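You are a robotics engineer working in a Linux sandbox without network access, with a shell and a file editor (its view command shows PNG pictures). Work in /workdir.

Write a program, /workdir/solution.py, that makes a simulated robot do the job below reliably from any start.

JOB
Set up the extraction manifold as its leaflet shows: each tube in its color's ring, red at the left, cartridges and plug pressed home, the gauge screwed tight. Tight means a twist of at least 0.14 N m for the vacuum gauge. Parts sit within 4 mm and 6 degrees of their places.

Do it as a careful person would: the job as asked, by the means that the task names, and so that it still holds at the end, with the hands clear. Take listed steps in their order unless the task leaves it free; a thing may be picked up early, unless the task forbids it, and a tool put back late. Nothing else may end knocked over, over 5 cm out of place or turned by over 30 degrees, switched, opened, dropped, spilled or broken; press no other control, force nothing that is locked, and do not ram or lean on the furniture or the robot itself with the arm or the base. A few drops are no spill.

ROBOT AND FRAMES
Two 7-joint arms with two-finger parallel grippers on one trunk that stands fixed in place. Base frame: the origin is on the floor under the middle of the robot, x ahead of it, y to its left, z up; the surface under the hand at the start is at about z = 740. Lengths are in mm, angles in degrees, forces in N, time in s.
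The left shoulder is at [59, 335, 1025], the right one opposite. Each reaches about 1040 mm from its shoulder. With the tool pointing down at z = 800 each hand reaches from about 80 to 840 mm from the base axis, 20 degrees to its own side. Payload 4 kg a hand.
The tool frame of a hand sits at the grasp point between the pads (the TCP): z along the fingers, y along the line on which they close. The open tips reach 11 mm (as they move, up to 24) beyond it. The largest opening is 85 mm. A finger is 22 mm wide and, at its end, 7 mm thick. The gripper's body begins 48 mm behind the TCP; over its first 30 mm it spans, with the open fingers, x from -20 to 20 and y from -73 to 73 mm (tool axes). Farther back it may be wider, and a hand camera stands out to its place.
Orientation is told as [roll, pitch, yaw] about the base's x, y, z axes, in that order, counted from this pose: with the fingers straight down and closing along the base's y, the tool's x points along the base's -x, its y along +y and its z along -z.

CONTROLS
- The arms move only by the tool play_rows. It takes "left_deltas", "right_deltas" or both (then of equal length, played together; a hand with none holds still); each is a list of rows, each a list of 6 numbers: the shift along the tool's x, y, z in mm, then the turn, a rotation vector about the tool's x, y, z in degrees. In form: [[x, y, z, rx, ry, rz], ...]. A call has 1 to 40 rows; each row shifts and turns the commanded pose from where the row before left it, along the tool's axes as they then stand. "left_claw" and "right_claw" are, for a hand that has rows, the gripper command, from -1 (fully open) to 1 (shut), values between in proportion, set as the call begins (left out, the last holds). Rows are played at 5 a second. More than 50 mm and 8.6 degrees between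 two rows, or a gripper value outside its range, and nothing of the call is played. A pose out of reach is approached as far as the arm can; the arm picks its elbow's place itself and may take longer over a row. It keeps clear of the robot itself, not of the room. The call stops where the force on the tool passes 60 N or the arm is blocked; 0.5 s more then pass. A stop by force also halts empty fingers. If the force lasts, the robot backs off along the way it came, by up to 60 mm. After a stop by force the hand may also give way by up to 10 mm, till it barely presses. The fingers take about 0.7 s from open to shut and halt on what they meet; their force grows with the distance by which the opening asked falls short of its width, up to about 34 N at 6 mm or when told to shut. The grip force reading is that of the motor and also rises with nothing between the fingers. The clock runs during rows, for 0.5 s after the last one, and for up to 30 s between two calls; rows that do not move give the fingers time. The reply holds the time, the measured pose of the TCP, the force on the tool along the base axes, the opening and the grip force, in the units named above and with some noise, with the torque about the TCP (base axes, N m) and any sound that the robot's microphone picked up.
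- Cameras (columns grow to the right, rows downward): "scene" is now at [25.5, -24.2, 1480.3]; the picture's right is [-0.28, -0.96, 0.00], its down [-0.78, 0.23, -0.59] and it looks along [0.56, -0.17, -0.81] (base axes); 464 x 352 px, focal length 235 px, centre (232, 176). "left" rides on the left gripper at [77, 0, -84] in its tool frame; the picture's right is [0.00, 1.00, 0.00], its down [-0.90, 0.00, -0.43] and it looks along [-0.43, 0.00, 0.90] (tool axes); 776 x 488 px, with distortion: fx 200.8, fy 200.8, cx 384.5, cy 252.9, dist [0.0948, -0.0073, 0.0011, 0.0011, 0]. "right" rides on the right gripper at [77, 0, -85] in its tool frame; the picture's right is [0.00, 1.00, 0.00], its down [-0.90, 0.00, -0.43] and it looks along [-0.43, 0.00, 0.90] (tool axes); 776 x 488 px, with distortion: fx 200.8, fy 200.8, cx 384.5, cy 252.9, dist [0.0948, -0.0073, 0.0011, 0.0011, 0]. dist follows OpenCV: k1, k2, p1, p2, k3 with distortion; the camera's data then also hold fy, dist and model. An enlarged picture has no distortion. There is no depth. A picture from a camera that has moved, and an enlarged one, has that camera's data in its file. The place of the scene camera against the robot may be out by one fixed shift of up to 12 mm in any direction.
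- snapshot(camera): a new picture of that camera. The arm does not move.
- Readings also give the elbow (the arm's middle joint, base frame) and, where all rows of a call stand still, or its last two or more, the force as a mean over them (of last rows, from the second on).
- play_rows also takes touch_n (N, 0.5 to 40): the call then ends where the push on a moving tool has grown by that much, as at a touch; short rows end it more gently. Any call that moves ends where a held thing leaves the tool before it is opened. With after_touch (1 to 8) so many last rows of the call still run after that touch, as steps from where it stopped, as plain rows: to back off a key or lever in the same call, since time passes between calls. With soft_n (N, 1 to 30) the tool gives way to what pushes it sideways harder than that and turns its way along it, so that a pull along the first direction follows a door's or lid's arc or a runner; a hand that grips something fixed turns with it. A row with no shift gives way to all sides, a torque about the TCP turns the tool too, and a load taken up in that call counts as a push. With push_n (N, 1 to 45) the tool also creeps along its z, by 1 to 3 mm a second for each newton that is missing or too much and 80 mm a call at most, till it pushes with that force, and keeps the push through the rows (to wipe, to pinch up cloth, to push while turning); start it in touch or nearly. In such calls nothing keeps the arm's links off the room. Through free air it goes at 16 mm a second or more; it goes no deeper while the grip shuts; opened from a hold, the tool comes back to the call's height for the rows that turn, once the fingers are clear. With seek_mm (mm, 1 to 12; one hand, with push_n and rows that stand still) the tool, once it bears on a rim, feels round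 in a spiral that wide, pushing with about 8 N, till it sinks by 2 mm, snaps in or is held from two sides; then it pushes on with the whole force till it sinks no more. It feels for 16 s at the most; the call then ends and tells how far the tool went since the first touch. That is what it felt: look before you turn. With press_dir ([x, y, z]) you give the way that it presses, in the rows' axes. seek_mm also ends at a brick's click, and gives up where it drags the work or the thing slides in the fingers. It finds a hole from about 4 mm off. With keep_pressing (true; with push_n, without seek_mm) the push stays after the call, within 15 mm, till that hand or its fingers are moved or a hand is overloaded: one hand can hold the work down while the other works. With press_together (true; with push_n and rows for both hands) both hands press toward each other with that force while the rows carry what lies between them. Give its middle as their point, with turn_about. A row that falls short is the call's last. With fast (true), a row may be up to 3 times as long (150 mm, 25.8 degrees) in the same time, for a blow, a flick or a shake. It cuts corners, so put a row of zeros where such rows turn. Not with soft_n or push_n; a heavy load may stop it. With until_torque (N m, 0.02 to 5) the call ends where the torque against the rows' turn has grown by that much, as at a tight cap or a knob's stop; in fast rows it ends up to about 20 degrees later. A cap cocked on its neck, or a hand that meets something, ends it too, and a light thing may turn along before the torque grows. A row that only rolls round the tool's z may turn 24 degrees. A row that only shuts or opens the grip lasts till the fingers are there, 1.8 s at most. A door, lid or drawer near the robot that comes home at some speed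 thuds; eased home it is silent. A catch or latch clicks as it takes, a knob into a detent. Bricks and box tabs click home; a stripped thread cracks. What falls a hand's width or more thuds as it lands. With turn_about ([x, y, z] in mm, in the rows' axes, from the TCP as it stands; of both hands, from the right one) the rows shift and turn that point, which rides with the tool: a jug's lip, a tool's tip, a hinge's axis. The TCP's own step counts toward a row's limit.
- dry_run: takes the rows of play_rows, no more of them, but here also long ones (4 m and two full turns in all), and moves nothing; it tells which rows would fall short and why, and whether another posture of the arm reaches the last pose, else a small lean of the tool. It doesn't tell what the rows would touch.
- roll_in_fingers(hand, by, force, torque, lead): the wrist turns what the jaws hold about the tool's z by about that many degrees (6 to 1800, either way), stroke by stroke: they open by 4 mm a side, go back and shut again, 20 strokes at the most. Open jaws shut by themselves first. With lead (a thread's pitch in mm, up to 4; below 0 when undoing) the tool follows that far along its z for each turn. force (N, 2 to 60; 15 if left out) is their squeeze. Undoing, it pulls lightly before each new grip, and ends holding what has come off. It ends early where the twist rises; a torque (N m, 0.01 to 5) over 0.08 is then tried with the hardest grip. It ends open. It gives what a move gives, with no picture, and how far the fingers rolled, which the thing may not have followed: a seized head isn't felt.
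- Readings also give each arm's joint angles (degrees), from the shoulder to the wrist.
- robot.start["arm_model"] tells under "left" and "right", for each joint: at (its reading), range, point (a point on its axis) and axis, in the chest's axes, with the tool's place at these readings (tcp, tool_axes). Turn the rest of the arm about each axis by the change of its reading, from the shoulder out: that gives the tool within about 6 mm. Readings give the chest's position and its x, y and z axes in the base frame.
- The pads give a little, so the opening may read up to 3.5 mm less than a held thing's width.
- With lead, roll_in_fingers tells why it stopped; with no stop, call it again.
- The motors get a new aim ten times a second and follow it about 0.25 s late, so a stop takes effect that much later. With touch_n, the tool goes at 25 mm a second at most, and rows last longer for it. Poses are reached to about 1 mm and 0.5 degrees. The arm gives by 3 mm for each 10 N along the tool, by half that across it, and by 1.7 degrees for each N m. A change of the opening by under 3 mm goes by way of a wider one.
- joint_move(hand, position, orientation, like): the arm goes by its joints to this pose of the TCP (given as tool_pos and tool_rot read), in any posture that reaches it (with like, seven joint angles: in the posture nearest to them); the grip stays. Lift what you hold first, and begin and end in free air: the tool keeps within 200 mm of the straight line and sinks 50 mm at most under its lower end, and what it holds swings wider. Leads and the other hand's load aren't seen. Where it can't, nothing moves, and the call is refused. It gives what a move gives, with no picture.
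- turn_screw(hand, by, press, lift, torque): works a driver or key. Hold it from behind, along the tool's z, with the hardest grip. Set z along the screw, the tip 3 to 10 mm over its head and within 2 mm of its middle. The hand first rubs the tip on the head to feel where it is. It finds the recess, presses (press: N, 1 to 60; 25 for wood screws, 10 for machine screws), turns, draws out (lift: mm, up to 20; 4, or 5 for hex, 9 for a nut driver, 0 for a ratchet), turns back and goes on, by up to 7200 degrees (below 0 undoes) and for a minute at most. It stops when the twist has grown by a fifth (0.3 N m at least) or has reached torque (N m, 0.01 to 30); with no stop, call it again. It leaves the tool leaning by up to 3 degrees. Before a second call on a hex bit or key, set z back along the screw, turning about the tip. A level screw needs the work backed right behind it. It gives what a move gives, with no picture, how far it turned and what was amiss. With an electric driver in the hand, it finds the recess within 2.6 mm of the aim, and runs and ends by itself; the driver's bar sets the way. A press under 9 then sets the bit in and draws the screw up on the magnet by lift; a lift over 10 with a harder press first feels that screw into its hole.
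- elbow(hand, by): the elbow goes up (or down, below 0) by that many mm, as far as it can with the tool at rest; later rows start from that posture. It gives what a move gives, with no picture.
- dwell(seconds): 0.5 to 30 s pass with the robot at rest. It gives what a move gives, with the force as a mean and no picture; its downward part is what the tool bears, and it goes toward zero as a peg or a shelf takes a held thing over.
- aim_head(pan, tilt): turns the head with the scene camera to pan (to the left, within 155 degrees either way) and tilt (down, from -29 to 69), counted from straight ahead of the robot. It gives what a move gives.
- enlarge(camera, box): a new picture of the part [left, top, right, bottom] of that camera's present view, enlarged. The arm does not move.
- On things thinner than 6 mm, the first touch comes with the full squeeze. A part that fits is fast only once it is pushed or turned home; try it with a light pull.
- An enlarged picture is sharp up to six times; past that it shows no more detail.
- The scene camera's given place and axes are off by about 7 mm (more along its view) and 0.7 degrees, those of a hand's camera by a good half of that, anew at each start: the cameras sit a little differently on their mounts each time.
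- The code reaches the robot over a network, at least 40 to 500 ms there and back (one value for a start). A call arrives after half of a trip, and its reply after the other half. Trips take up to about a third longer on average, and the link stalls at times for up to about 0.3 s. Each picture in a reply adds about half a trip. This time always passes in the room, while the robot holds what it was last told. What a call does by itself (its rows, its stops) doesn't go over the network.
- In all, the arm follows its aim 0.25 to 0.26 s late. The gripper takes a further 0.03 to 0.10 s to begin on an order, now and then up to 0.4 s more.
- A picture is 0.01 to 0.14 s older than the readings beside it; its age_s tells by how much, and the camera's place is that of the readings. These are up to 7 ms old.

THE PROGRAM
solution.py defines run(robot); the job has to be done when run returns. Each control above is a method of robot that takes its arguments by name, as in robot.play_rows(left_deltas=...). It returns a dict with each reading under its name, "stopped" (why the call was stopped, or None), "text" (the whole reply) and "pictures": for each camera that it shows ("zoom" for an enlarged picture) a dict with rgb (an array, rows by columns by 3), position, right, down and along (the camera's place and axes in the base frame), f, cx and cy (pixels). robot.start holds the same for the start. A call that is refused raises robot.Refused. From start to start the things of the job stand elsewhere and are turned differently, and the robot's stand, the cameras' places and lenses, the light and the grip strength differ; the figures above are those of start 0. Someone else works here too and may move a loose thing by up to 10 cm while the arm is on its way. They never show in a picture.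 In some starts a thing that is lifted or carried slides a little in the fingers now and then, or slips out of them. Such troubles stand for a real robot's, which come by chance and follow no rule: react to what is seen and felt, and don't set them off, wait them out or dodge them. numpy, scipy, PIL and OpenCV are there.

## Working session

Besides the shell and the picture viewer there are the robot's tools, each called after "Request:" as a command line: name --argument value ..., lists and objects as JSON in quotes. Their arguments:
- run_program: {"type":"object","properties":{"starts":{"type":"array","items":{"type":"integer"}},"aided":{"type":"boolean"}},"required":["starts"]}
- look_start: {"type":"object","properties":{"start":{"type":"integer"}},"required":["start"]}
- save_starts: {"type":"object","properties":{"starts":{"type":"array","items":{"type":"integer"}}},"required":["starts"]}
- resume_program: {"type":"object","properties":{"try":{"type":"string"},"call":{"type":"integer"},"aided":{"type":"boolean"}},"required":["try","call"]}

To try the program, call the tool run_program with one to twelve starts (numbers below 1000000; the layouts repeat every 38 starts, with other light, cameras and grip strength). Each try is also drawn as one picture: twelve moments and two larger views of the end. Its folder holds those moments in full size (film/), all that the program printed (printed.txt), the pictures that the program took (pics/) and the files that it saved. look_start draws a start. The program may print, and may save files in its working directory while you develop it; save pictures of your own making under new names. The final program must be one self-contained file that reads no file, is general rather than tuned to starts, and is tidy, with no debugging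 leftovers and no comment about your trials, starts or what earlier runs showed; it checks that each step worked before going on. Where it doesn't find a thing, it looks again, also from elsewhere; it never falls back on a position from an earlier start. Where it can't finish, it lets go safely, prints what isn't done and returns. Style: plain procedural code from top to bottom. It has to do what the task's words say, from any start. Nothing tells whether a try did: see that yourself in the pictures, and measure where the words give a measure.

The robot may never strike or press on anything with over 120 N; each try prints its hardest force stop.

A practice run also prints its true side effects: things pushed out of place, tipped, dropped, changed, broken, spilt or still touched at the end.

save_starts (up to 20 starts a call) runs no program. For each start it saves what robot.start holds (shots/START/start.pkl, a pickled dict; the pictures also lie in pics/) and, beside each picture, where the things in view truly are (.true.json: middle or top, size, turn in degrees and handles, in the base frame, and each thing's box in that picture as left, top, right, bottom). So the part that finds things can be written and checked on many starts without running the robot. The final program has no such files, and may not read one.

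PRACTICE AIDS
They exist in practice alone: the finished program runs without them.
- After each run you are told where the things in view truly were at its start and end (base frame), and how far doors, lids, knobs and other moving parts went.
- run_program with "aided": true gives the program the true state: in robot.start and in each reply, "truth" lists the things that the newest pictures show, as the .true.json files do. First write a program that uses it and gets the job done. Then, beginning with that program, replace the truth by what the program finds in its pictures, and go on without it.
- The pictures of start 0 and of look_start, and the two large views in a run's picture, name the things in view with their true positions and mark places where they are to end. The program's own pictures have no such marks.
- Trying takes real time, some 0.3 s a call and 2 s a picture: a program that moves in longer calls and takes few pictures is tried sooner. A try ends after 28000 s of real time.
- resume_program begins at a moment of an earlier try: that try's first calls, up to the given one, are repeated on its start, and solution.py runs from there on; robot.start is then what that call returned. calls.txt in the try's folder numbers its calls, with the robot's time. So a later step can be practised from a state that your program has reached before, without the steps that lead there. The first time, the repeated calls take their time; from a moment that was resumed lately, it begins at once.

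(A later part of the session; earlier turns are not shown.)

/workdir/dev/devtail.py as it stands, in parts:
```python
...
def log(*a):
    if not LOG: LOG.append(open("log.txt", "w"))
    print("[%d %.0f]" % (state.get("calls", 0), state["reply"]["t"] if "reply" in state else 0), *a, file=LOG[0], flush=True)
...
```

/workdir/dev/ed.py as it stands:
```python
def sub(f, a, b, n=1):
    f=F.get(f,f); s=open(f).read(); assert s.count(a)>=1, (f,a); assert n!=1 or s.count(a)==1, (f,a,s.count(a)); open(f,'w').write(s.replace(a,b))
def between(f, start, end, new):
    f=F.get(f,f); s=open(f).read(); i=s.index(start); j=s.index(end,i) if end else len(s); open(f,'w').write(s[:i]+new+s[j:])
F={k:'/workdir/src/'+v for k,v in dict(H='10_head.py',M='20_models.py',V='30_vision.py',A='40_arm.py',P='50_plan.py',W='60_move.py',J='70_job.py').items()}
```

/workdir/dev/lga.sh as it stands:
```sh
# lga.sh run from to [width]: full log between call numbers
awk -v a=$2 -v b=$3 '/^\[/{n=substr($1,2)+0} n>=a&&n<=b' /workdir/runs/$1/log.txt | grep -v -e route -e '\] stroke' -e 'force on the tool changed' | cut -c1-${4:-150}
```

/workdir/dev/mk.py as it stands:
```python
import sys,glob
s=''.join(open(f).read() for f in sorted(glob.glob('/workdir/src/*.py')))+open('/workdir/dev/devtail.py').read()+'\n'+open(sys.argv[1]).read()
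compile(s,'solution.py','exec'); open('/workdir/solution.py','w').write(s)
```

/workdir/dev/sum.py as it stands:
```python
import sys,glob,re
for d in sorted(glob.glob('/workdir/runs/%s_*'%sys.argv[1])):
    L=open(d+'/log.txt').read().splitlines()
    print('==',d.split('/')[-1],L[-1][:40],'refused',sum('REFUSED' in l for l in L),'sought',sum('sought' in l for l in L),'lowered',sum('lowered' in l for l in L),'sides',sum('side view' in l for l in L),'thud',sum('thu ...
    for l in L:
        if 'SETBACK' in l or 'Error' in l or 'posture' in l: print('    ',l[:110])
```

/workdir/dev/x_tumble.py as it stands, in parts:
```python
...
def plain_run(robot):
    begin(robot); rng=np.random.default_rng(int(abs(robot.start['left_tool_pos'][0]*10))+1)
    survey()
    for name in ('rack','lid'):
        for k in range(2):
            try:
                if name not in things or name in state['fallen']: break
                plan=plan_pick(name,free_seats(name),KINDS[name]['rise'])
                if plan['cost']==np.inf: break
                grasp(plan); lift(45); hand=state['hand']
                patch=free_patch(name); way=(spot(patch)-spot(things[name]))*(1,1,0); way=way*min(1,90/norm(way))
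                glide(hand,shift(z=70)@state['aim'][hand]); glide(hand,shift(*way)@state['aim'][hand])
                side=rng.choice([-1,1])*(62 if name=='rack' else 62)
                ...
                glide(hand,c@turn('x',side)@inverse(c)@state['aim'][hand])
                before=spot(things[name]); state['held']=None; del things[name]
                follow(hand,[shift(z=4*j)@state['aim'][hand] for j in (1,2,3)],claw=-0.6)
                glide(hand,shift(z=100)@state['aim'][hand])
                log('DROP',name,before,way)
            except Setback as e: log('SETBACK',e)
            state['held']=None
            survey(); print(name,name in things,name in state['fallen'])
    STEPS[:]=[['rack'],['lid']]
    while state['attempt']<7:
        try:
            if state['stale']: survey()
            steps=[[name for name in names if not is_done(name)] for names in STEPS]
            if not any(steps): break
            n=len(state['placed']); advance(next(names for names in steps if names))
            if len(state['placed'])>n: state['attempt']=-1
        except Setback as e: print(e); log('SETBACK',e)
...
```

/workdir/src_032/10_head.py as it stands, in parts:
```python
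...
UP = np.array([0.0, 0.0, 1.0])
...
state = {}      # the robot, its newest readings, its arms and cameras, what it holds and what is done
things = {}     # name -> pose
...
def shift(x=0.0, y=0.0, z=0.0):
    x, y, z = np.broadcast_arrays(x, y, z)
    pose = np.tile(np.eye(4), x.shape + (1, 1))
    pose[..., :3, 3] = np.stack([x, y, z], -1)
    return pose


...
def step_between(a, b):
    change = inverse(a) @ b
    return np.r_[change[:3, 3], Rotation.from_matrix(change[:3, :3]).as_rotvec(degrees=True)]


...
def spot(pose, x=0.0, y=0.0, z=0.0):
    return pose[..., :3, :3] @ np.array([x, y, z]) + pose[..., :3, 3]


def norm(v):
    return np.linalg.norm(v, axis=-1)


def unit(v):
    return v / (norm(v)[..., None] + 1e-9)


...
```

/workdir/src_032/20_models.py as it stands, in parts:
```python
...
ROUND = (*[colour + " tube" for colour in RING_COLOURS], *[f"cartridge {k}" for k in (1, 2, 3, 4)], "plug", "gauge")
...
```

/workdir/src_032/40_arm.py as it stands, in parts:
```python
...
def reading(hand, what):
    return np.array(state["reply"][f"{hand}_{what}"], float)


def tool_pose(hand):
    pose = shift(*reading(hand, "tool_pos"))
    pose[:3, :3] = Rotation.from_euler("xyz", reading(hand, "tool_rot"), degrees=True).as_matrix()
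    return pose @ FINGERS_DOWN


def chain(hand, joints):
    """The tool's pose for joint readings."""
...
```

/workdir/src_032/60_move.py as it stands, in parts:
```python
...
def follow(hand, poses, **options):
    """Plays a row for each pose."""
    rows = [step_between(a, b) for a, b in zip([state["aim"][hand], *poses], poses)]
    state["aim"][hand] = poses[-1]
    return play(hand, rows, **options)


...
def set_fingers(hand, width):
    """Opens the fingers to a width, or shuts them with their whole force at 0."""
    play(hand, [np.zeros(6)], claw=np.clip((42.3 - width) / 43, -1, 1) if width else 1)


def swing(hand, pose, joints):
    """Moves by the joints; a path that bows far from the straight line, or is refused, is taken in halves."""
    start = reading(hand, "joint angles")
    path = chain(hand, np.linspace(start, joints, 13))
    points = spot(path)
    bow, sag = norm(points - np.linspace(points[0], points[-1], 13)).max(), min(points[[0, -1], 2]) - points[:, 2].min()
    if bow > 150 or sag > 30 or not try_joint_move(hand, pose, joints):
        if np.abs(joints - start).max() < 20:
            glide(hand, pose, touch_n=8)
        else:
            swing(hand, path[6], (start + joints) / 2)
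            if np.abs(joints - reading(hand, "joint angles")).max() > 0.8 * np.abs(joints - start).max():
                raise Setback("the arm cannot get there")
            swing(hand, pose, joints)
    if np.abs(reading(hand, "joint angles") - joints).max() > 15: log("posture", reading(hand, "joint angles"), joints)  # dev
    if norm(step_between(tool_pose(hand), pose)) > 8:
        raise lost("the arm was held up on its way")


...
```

View /workdir/runs/033_start5/pics/000_scene.png

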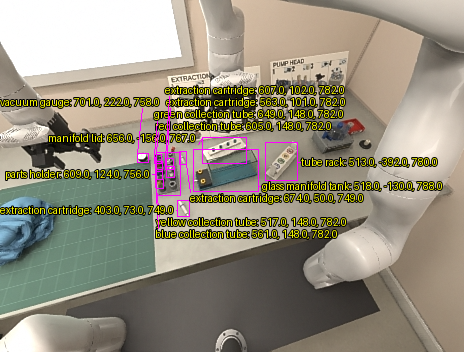

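```bash
cd /workdir; ls runs/033_start5/ runs/033_start5/pics; sh dev/lga.sh 032_start142 236 262 200; sh dev/lga.sh 032_start129 229 262 170 | grep -v -E "^  [a-z]" | grep -E "cartridge|PICK"; grep twist runs/032_start129/log.txt | tail -5; python dev/sum.py 032 | tail -30
```

```text
runs/033_start5/:
pics

runs/033_start5/pics:
000_left.json
000_left.png
000_right.json
000_right.png
000_scene.json
000_scene.png
[236 556] put cost 4.4
[242 575] side view 0.56 [ 391.6 -111.7 1038. ] tilt 58
[244 575] held held cartridge [[1.11, 1.0], [0.79, 0.67]] [45 16 19 31 41 46 44 28 17 16] 5 [ 1.   0.  -1.2  0.   1.1  0.4] 243
[244 575] track lid [[0.17, 0.07], [1.09, 0.51]] [-0.3 -0.5 -0. ] 243
[247 583] lowered 18.2 off [0.4 0.3] [0.4 0.2 0.6] True
[251 590] SETBACK the cartridge 4 does not go in
[251 590] put cost inf
[251 590] put cost 6.1
[258 613] side view 0.71 [579.  243.2 960.4] tilt 59
[260 613] held held cartridge [[0.95, 1.0], [1.0, 0.53]] [45  1 17 19 43 44 42 10  2  7] 0 [-1.4  0.3  0.5 -0.1 -1.1  0.1] 259
[229 546] PICK cartridge 4 right cost 4.6 w 15.6 tilt 37 part [420.   30.9 747.3] pitch -50
[236 564] track cartridge 4 [[0.56, 1.0]] [ 1.  -1.8  0. ] 236
[236 564] SETBACK the cartridge 4 is not where it was
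[254 608] refresh cartridge 3 [[1.1, 4.23]]
[254 608] refresh cartridge 4 [[1.21, 5.0]]
[254 608] PICK cartridge 4 right cost 4.6 w 15.6 tilt 38 part [425.7  29.3 747.6] pitch -50
[259 628] track cartridge 4 [[1.27, 1.0]] [-0.3 -0.1 -0. ] 259
[261 634] at cartridge 4 [-0.2  0.3 -0.3 -0.1  0.2  0.1] [-0.7  0.5 -0.2] opening 27.6
[438 1009] twist 1070 0.147 [ 0.3 -0.5 -0.3]
[445 1016] twist 1073 0.122 [ 0.2 -0.1 -0.2]
[452 1024] twist 1076 0.147 [ 1.5 -0.8  0. ]
[459 1032] twist 1079 0.174 [-0.9 -0.1 -4.1]
[469 1046] twist 1082 0.306 [ 0.1 -0.2  0.6]
== 032_start114 [422 905] END cpu 68 12 0.21156241236075 refused 1 sought 0 lowered 12 sides 12 thud 0
== 032_start115 [493 1124] END cpu 83 12 0.1965356371942 refused 0 sought 0 lowered 12 sides 12 thud 0
     [29 82] SETBACK the fingers did not get hold of the rack
     [323 769] SETBACK the gauge has slipped out of the fingers
== 032_start118 [423 978] END cpu 69 12 0.22613885947769 refused 1 sought 0 lowered 12 sides 12 thud 0
== 032_start119 [526 1291] END cpu 95 12 0.2140078919580 refused 0 sought 0 lowered 14 sides 13 thud 1
     [312 782] SETBACK the gauge has slipped out of the fingers
     [343 867] SETBACK the gauge has slipped out of the fingers
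== 032_start120 [449 1011] END cpu 68 12 0.1975883085629 refused 0 sought 0 lowered 12 sides 12 thud 0
     [142 338] SETBACK the way to the lid is blocked
== 032_start122 [478 1049] END cpu 85 12 0.2015333542096 refused 1 sought 0 lowered 13 sides 13 thud 0
     [138 310] SETBACK the lid is not where it was
== 032_start123 [423 966] END cpu 74 12 0.21494577103161 refused 0 sought 0 lowered 12 sides 12 thud 0
== 032_start125 [443 1019] END cpu 73 12 0.2168144116273 refused 0 sought 0 lowered 13 sides 13 thud 0
== 032_start128 [476 1018] END cpu 72 12 0.2231040217321 refused 0 sought 0 lowered 12 sides 12 thud 0
     [145 321] SETBACK the fingers did not get hold of the lid
== 032_start129 [492 1102] END cpu 85 12 0.3058278094675 refused 0 sought 0 lowered 14 sides 13 thud 0
     [236 564] SETBACK the cartridge 4 is not where it was
== 032_start142 [475 1016] END cpu 74 12 0.2212520560259 refused 0 sought 0 lowered 14 sides 14 thud 0
     [251 590] SETBACK the cartridge 4 does not go in
== 032_start151 [450 986] END cpu 72 12 0.25578024604673 refused 5 sought 0 lowered 12 sides 12 thud 0
```

```bash
cd /workdir; for d in runs/028_* runs/032_*; do echo $d $(grep -A9 "PICK gauge" $d/log.txt | grep -E "PICK gauge|\] grip |held held gauge|SETBACK" | sed -E 's/^\[[0-9 ]+\] //; s/part \[[^]]*\]//; s/held held gauge.*\] ([0-9]+) (\[[^]]*\]) [0-9]+$/H\2/; s/grip ([0-9.]+) ([0-9.]+).*/g \1 \2/; s/PICK gauge/|/; s/SETBACK.*/SET/' | tr -s ' '); done | cut -c6-230; grep "\] grip " runs/032_start119/log.txt | head -14 | cut -c1-40 | tr '\n' ' '
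```

```text
028_start63 | right cost 2.0 w 40.0 tilt 20 pitch -20 g 39.5 20.6
028_start65 | left cost 3.3 w 40.0 tilt 10 pitch -10 g 39.7 27.7
028_start66
028_start69 | left cost 2.4 w 40.0 tilt 10 pitch -10 g 39.3 43.9
028_start70 | right cost 2.1 w 40.0 tilt 30 pitch -30 g 40.0 43.5
028_start71 | left cost 2.4 w 40.0 tilt 10 pitch -10 g 39.7 26.3
028_start72 | right cost 2.0 w 40.0 tilt 30 pitch -30 g 39.2 37.9
028_start73 | right cost 2.1 w 40.0 tilt 30 pitch -30 g 39.8 32.9
028_start74 | right cost 2.4 w 40.0 tilt 30 pitch -30 g 39.7 40.6
028_start75 | left cost 3.0 w 40.0 tilt 20 pitch -20 g 39.7 43.0
028_start76 | right cost 2.5 w 40.0 tilt 20 pitch -20 g 39.7 41.6
028_start95 | left cost 3.7 w 40.0 tilt 10 pitch -10 g 39.5 31.2
032_start114 | right cost 2.5 w 40.0 tilt 20 pitch -20 g 39.6 43.6
032_start115 | right cost 3.0 w 40.0 tilt 40 pitch 40 g 39.5 25.8 SET | right cost 10.1 w 40.0 tilt 30 pitch 90 g 39.6 25.5
032_start118 | right cost 2.3 w 40.0 tilt 30 pitch -30 g 39.3 41.0
032_start119 | left cost 1.7 w 40.0 tilt 10 pitch -10 g 39.4 27.1 SET | left cost 2.8 w 40.0 tilt 23 pitch -50 g 39.5 27.5 | left cost 7.4 w 40.0 tilt 60 pitch -120 g 39.4 27.7 H[-3. -0.1 0.8 0. 0.9 0.2] | left cost 3.2 w 40.
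032_start120 | right cost 3.1 w 40.0 tilt 40 pitch 40 g 39.5 24.4
032_start122 | left cost 2.8 w 40.0 tilt 10 pitch -10 g 39.8 21.2
032_start123 | right cost 2.7 w 40.0 tilt 30 pitch -30 g 39.4 19.7
032_start125 | right cost 2.1 w 40.0 tilt 20 pitch -20 g 39.5 25.1
032_start128 | right cost 3.5 w 40.0 tilt 40 pitch 40 g 39.5 21.3
032_start129 | right cost 3.3 w 40.0 tilt 40 pitch 40 g 39.5 38.6
032_start142 | right cost 2.9 w 40.0 tilt 40 pitch 40 g 39.5 24.5
032_start151 | left cost 2.9 w 40.0 tilt 20 pitch -20 g 39.4 25.8
[26 91] grip 24.1 27.9 [-0.2  0.3  0.6] [49 148] grip 15.9 28.0 [ 0.9  0.  -0.1] [72 203] grip 15.8 27.7 [ 0.2 -0.3  0.4] [95 260] grip 15.3 27.6 [1.3 0.4 1.6] [118 310] grip 15.9 28.1 [ 0.4  0.4 -0.2 [141 356] grip 26.1 27.6 [ 0.6  0.1 -0.7 [164 407] grip 15.7 27.7 [-2.1 -1.1  0.6 [187 459] grip 15.2 27.8 [0.1 0.9 0.5] [212 518] grip 15.5 27.8 [0.4 0.  1.1] [238 580] grip 21.5 27.8 [ 0.4  0.3 -0.1 [263 653] grip 15.7 27.3 [0.5 0.1 0.1] [285 714] grip 16.0 27.3 [ 0.3 -0.2  0.5 [309 778] grip 39.4 27.1 [-0.2  0.1  0.2 [339 860] grip 39.5 27.5 [ 0.2 -0.3  0.1 
```

```bash
cd /workdir; sed -e "s/for name in ('rack','lid'):/for name in ('rack',):/; s/STEPS\[:\]=\[\['rack'\],\['lid'\]\]/STEPS[:]=[['rack']]/; s/range(2)/range(3)/" dev/x_tumble.py > dev/x_tumble_rack.py; python dev/mk.py dev/x_tumble_rack.py
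```

```text
(no output)
```

Request:
run_program --starts '[77,80,81]' --aided true

```text
start 77: the program ran to its end; ended at 315 s after 116 calls; force stops 0; side effects: none; picture: runs/034_start77/film.png
truly, at the start (base frame, mm): glass manifold tank middle [574.0, -142.0, 788.0], turned -58.0 degrees; tube rack middle [560.0, -423.0, 780.0], turned -34.0 degrees; manifold lid middle [736.0, -61.0, 767.0], turned 91.0 degrees; red collection tube middle [648.0, 155.0, 782.0], turned -90.0 degrees; yellow collection tube middle [560.0, 154.0, 782.0], turned -90.0 degrees; green collection tube middle [692.0, 155.0, 782.0], turned -90.0 degrees; blue collection tube middle [604.0, 154.0, 782.0], turned -90.0 degrees; extraction cartridge middle [375.0, 27.0, 749.0], turned -117.0 degrees; extraction cartridge middle [594.0, 27.0, 749.0], turned 89.0 degrees; extraction cartridge middle [650.0, 109.0, 782.0], turned -90.0 degrees; extraction cartridge middle [694.0, 109.0, 782.0], turned -90.0 degrees; vacuum gauge middle [730.0, 232.0, 758.0], turned -122.0 degrees; vent plug middle [742.0, 106.0, 765.0], turned -90.0 degrees; parts holder middle [652.0, 131.0, 756.0], turned -90.0 degrees
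truly, at the end (base frame, mm): glass manifold tank middle [574.0, -142.0, 788.0], turned -58.0 degrees; tube rack middle [560.0, -119.0, 794.0], turned -58.0 degrees; manifold lid middle [736.0, -61.0, 767.0], turned 91.0 degrees; red collection tube middle [648.0, 155.0, 782.0], turned -90.0 degrees; yellow collection tube middle [560.0, 154.0, 782.0], turned -90.0 degrees; green collection tube middle [692.0, 155.0, 782.0], turned -90.0 degrees; blue collection tube middle [604.0, 154.0, 782.0], turned -90.0 degrees; extraction cartridge middle [375.0, 27.0, 749.0], turned -117.0 degrees; extraction cartridge middle [594.0, 27.0, 749.0], turned 89.0 degrees; extraction cartridge middle [650.0, 109.0, 782.0], turned -90.0 degrees; extraction cartridge middle [694.0, 109.0, 782.0], turned -90.0 degrees; vacuum gauge middle [730.0, 232.0, 758.0], turned -122.0 degrees; vent plug middle [742.0, 106.0, 765.0], turned -90.0 degrees; cover nut middle [625.0, -622.0, 847.0], turned -90.0 degrees; pump head cover middle [625.0, -680.0, 838.0], turned -90.0 degrees; rotor spider middle [619.0, -680.0, 833.0], turned -90.0 degrees
rack True True
['rack']

start 80: the program ran to its end; ended at 407 s after 148 calls; force stops 0; side effects: none; picture: runs/034_start80/film.png
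truly, at the start (base frame, mm): glass manifold tank middle [539.0, -93.0, 788.0], turned -86.0 degrees; tube rack middle [405.0, -329.0, 780.0], turned -86.0 degrees; manifold lid middle [658.0, -72.0, 767.0], turned -85.0 degrees; red collection tube middle [622.0, 165.0, 782.0], turned -75.0 degrees; yellow collection tube middle [537.0, 142.0, 782.0], turned -75.0 degrees; green collection tube middle [665.0, 177.0, 782.0], turned -75.0 degrees; blue collection tube middle [580.0, 153.0, 782.0], turned -75.0 degrees; extraction cartridge middle [403.0, -6.0, 749.0], turned -138.0 degrees; extraction cartridge middle [594.0, 109.0, 782.0], turned -75.0 degrees; extraction cartridge middle [636.0, 121.0, 782.0], turned -75.0 degrees; extraction cartridge middle [679.0, 133.0, 782.0], turned -75.0 degrees; vacuum gauge middle [713.0, 190.0, 770.0], turned -75.0 degrees; vent plug middle [737.0, 118.0, 755.0], turned -174.0 degrees; parts holder middle [632.0, 143.0, 756.0], turned -75.0 degrees; manifold leaflet middle [830.0, -161.0, 873.0], turned -91.0 degrees
truly, at the end (base frame, mm): glass manifold tank middle [539.0, -93.0, 788.0], turned -86.0 degrees; tube rack middle [538.0, -66.0, 794.0], turned -86.0 degrees; manifold lid middle [658.0, -72.0, 767.0], turned -85.0 degrees; red collection tube middle [622.0, 165.0, 782.0], turned -75.0 degrees; yellow collection tube middle [537.0, 142.0, 782.0], turned -75.0 degrees; green collection tube middle [665.0, 177.0, 782.0], turned -75.0 degrees; blue collection tube middle [580.0, 153.0, 782.0], turned -75.0 degrees; extraction cartridge middle [403.0, -6.0, 749.0], turned -138.0 degrees; extraction cartridge middle [594.0, 109.0, 782.0], turned -75.0 degrees; extraction cartridge middle [636.0, 121.0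, 782.0], turned -75.0 degrees; extraction cartridge middle [679.0, 133.0, 782.0], turned -75.0 degrees; vacuum gauge middle [713.0, 190.0, 770.0], turned -75.0 degrees; vent plug middle [737.0, 118.0, 755.0], turned -174.0 degrees; cover nut middle [575.0, -622.0, 847.0], turned -90.0 degrees; pump head cover middle [575.0, -680.0, 838.0], turned -90.0 degrees; rotor spider middle [569.0, -680.0, 833.0], turned -90.0 degrees
rack True False
rack True True
['rack']

start 81: the program ran to its end; ended at 602 s after 206 calls; force stops 0; side effects: none; picture: runs/034_start81/film.png
truly, at the start (base frame, mm): glass manifold tank middle [518.0, -130.0, 788.0], turned 93.0 degrees; tube rack middle [513.0, -392.0, 780.0], turned 125.0 degrees; manifold lid middle [656.0, -156.0, 767.0], turned -76.0 degrees; red collection tube middle [605.0, 148.0, 782.0], turned -90.0 degrees; yellow collection tube middle [517.0, 148.0, 782.0], turned -90.0 degrees; green collection tube middle [649.0, 148.0, 782.0], turned -90.0 degrees; blue collection tube middle [561.0, 148.0, 782.0], turned -90.0 degrees; extraction cartridge middle [403.0, 73.0, 749.0], turned 110.0 degrees; extraction cartridge middle [563.0, 101.0, 782.0], turned -90.0 degrees; extraction cartridge middle [607.0, 102.0, 782.0], turned -90.0 degrees; extraction cartridge middle [674.0, 50.0, 749.0], turned -82.0 degrees; vacuum gauge middle [701.0, 222.0, 758.0], turned 52.0 degrees; vent plug middle [730.0, 85.0, 749.0], turned -107.0 degrees; parts holder middle [609.0, 124.0, 756.0], turned -90.0 degrees; manifold leaflet middle [852.0, -179.0, 873.0], turned -92.0 degrees
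truly, at the end (base frame, mm): glass manifold tank middle [518.0, -130.0, 788.0], turned 93.0 degrees; tube rack middle [520.0, -156.0, 794.0], turned 93.0 degrees; manifold lid middle [656.0, -156.0, 767.0], turned -76.0 degrees; red collection tube middle [605.0, 148.0, 782.0], turned -90.0 degrees; yellow collection tube middle [517.0, 148.0, 782.0], turned -90.0 degrees; green collection tube middle [649.0, 148.0, 782.0], turned -90.0 degrees; blue collection tube middle [561.0, 148.0, 782.0], turned -90.0 degrees; extraction cartridge middle [403.0, 73.0, 749.0], turned 110.0 degrees; extraction cartridge middle [563.0, 101.0, 782.0], turned -90.0 degrees; extraction cartridge middle [607.0, 102.0, 782.0], turned -90.0 degrees; extraction cartridge middle [674.0, 50.0, 749.0], turned -82.0 degrees; vacuum gauge middle [701.0, 222.0, 758.0], turned 52.0 degrees; vent plug middle [730.0, 85.0, 749.0], turned -107.0 degrees; cover nut middle [575.0, -622.0, 847.0], turned -90.0 degrees; pump head cover middle [575.0, -680.0, 838.0], turned -90.0 degrees; rotor spider middle [569.0, -680.0, 833.0], turned -90.0 degrees
rack True False
rack True False
rack True True
the arm was held up on its way
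['rack']
```

```bash
cd /workdir; grep -B8 "held up" runs/034_start81/log.txt | cut -c1-200; grep -l "held up" runs/*/log.txt; python - <<'EOF'
exec(open('/workdir/dev/ed.py').read())
sub('W','''    if norm(step_between(tool_pose(hand), pose)) > 8:
''','''    if norm(step_between(tool_pose(hand), pose)) > 8:
        log("HELD UP", step_between(tool_pose(hand), pose), spot(pose), start, joints, state["reply"]["text"])  # dev
''')
EOF
cat > dev/x_small.py <<'EOF'
# fault injection: opens the fingers in mid-carry, for some of the small parts
RNG=[None]; LEFT={}
plain_swing=swing
def swing(hand,pose,joints):
    name=state['held']
    if RNG[0] is None:
        rng=RNG[0]=np.random.default_rng(int(abs(state['robot'].start['left_tool_pos'][0]*10)))
        LEFT.update({ROUND[rng.integers(4)]:1, ROUND[4+rng.integers(4)]:1, ROUND[8+rng.integers(2)]:1})
    rng=RNG[0]
    if name and hand==state['hand'] and LEFT.get(name,0)>0 and rng.random()<.6:
        LEFT[name]-=1
        part=rng.uniform(.1,.9)
        q=reading(hand,'joint angles'); q=q+part*(joints-q); plain_swing(hand,chain(hand,q),q)
        way=unit((spot(pose)-spot(tool_pose(hand)))*(1,1,0))*rng.uniform(0,15)
        log('DROP',name,spot(things[name]),way); state['held']=None
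        follow(hand,[shift(*(way*j+(0,0,3*j)))@state['aim'][hand] for j in (1,2,3)],claw=-0.4)
        state['held']=name; set_fingers(hand,0)
    plain_swing(hand,pose,joints)
EOF
python dev/mk.py dev/x_small.py
```

```text
  gauge [701.1 221.4 740.6] 0 0 
  rack [ 410.5 -296.1  766.6] 98 -67
[111 337] PICK rack left cost 35.5 w 6.0 tilt 28 part [ 410.5 -296.1  766.6] pitch 70
[111 337] route 0
[111 337] REFUSED left [ 14.9  35.2  20.3  58.2 -27.7  84.5 -87.2] [ 64.5  61.2 -51.7  53.8  65.9  98.1  52.1] [ 273.5 -242.6  904.7]
[112 346] REFUSED left [ 40.2  47.8 -13.4  56.7  17.6  90.5 -16.2] [ 64.5  61.2 -51.7  53.8  65.9  98.1  52.1] [ 273.5 -242.6  904.7]
[113 350] REFUSED left [ 53.   54.2 -29.7  56.   39.9  92.7  18.8] [ 64.5  61.2 -51.7  53.8  65.9  98.1  52.1] [ 273.5 -242.6  904.7]
[114 352] REFUSED left [ 59.5  57.6 -38.2  55.3  51.1  93.9  35.8] [ 64.5  61.2 -51.7  53.8  65.9  98.1  52.1] [ 273.5 -242.6  904.7]
[115 356] SETBACK the arm was held up on its way
runs/020_start22/log.txt
runs/021_start17/log.txt
runs/022_start48/log.txt
runs/022_start64/log.txt
runs/028_start66/log.txt
runs/031_start80/log.txt
runs/031_start81/log.txt
runs/034_start81/log.txt
```

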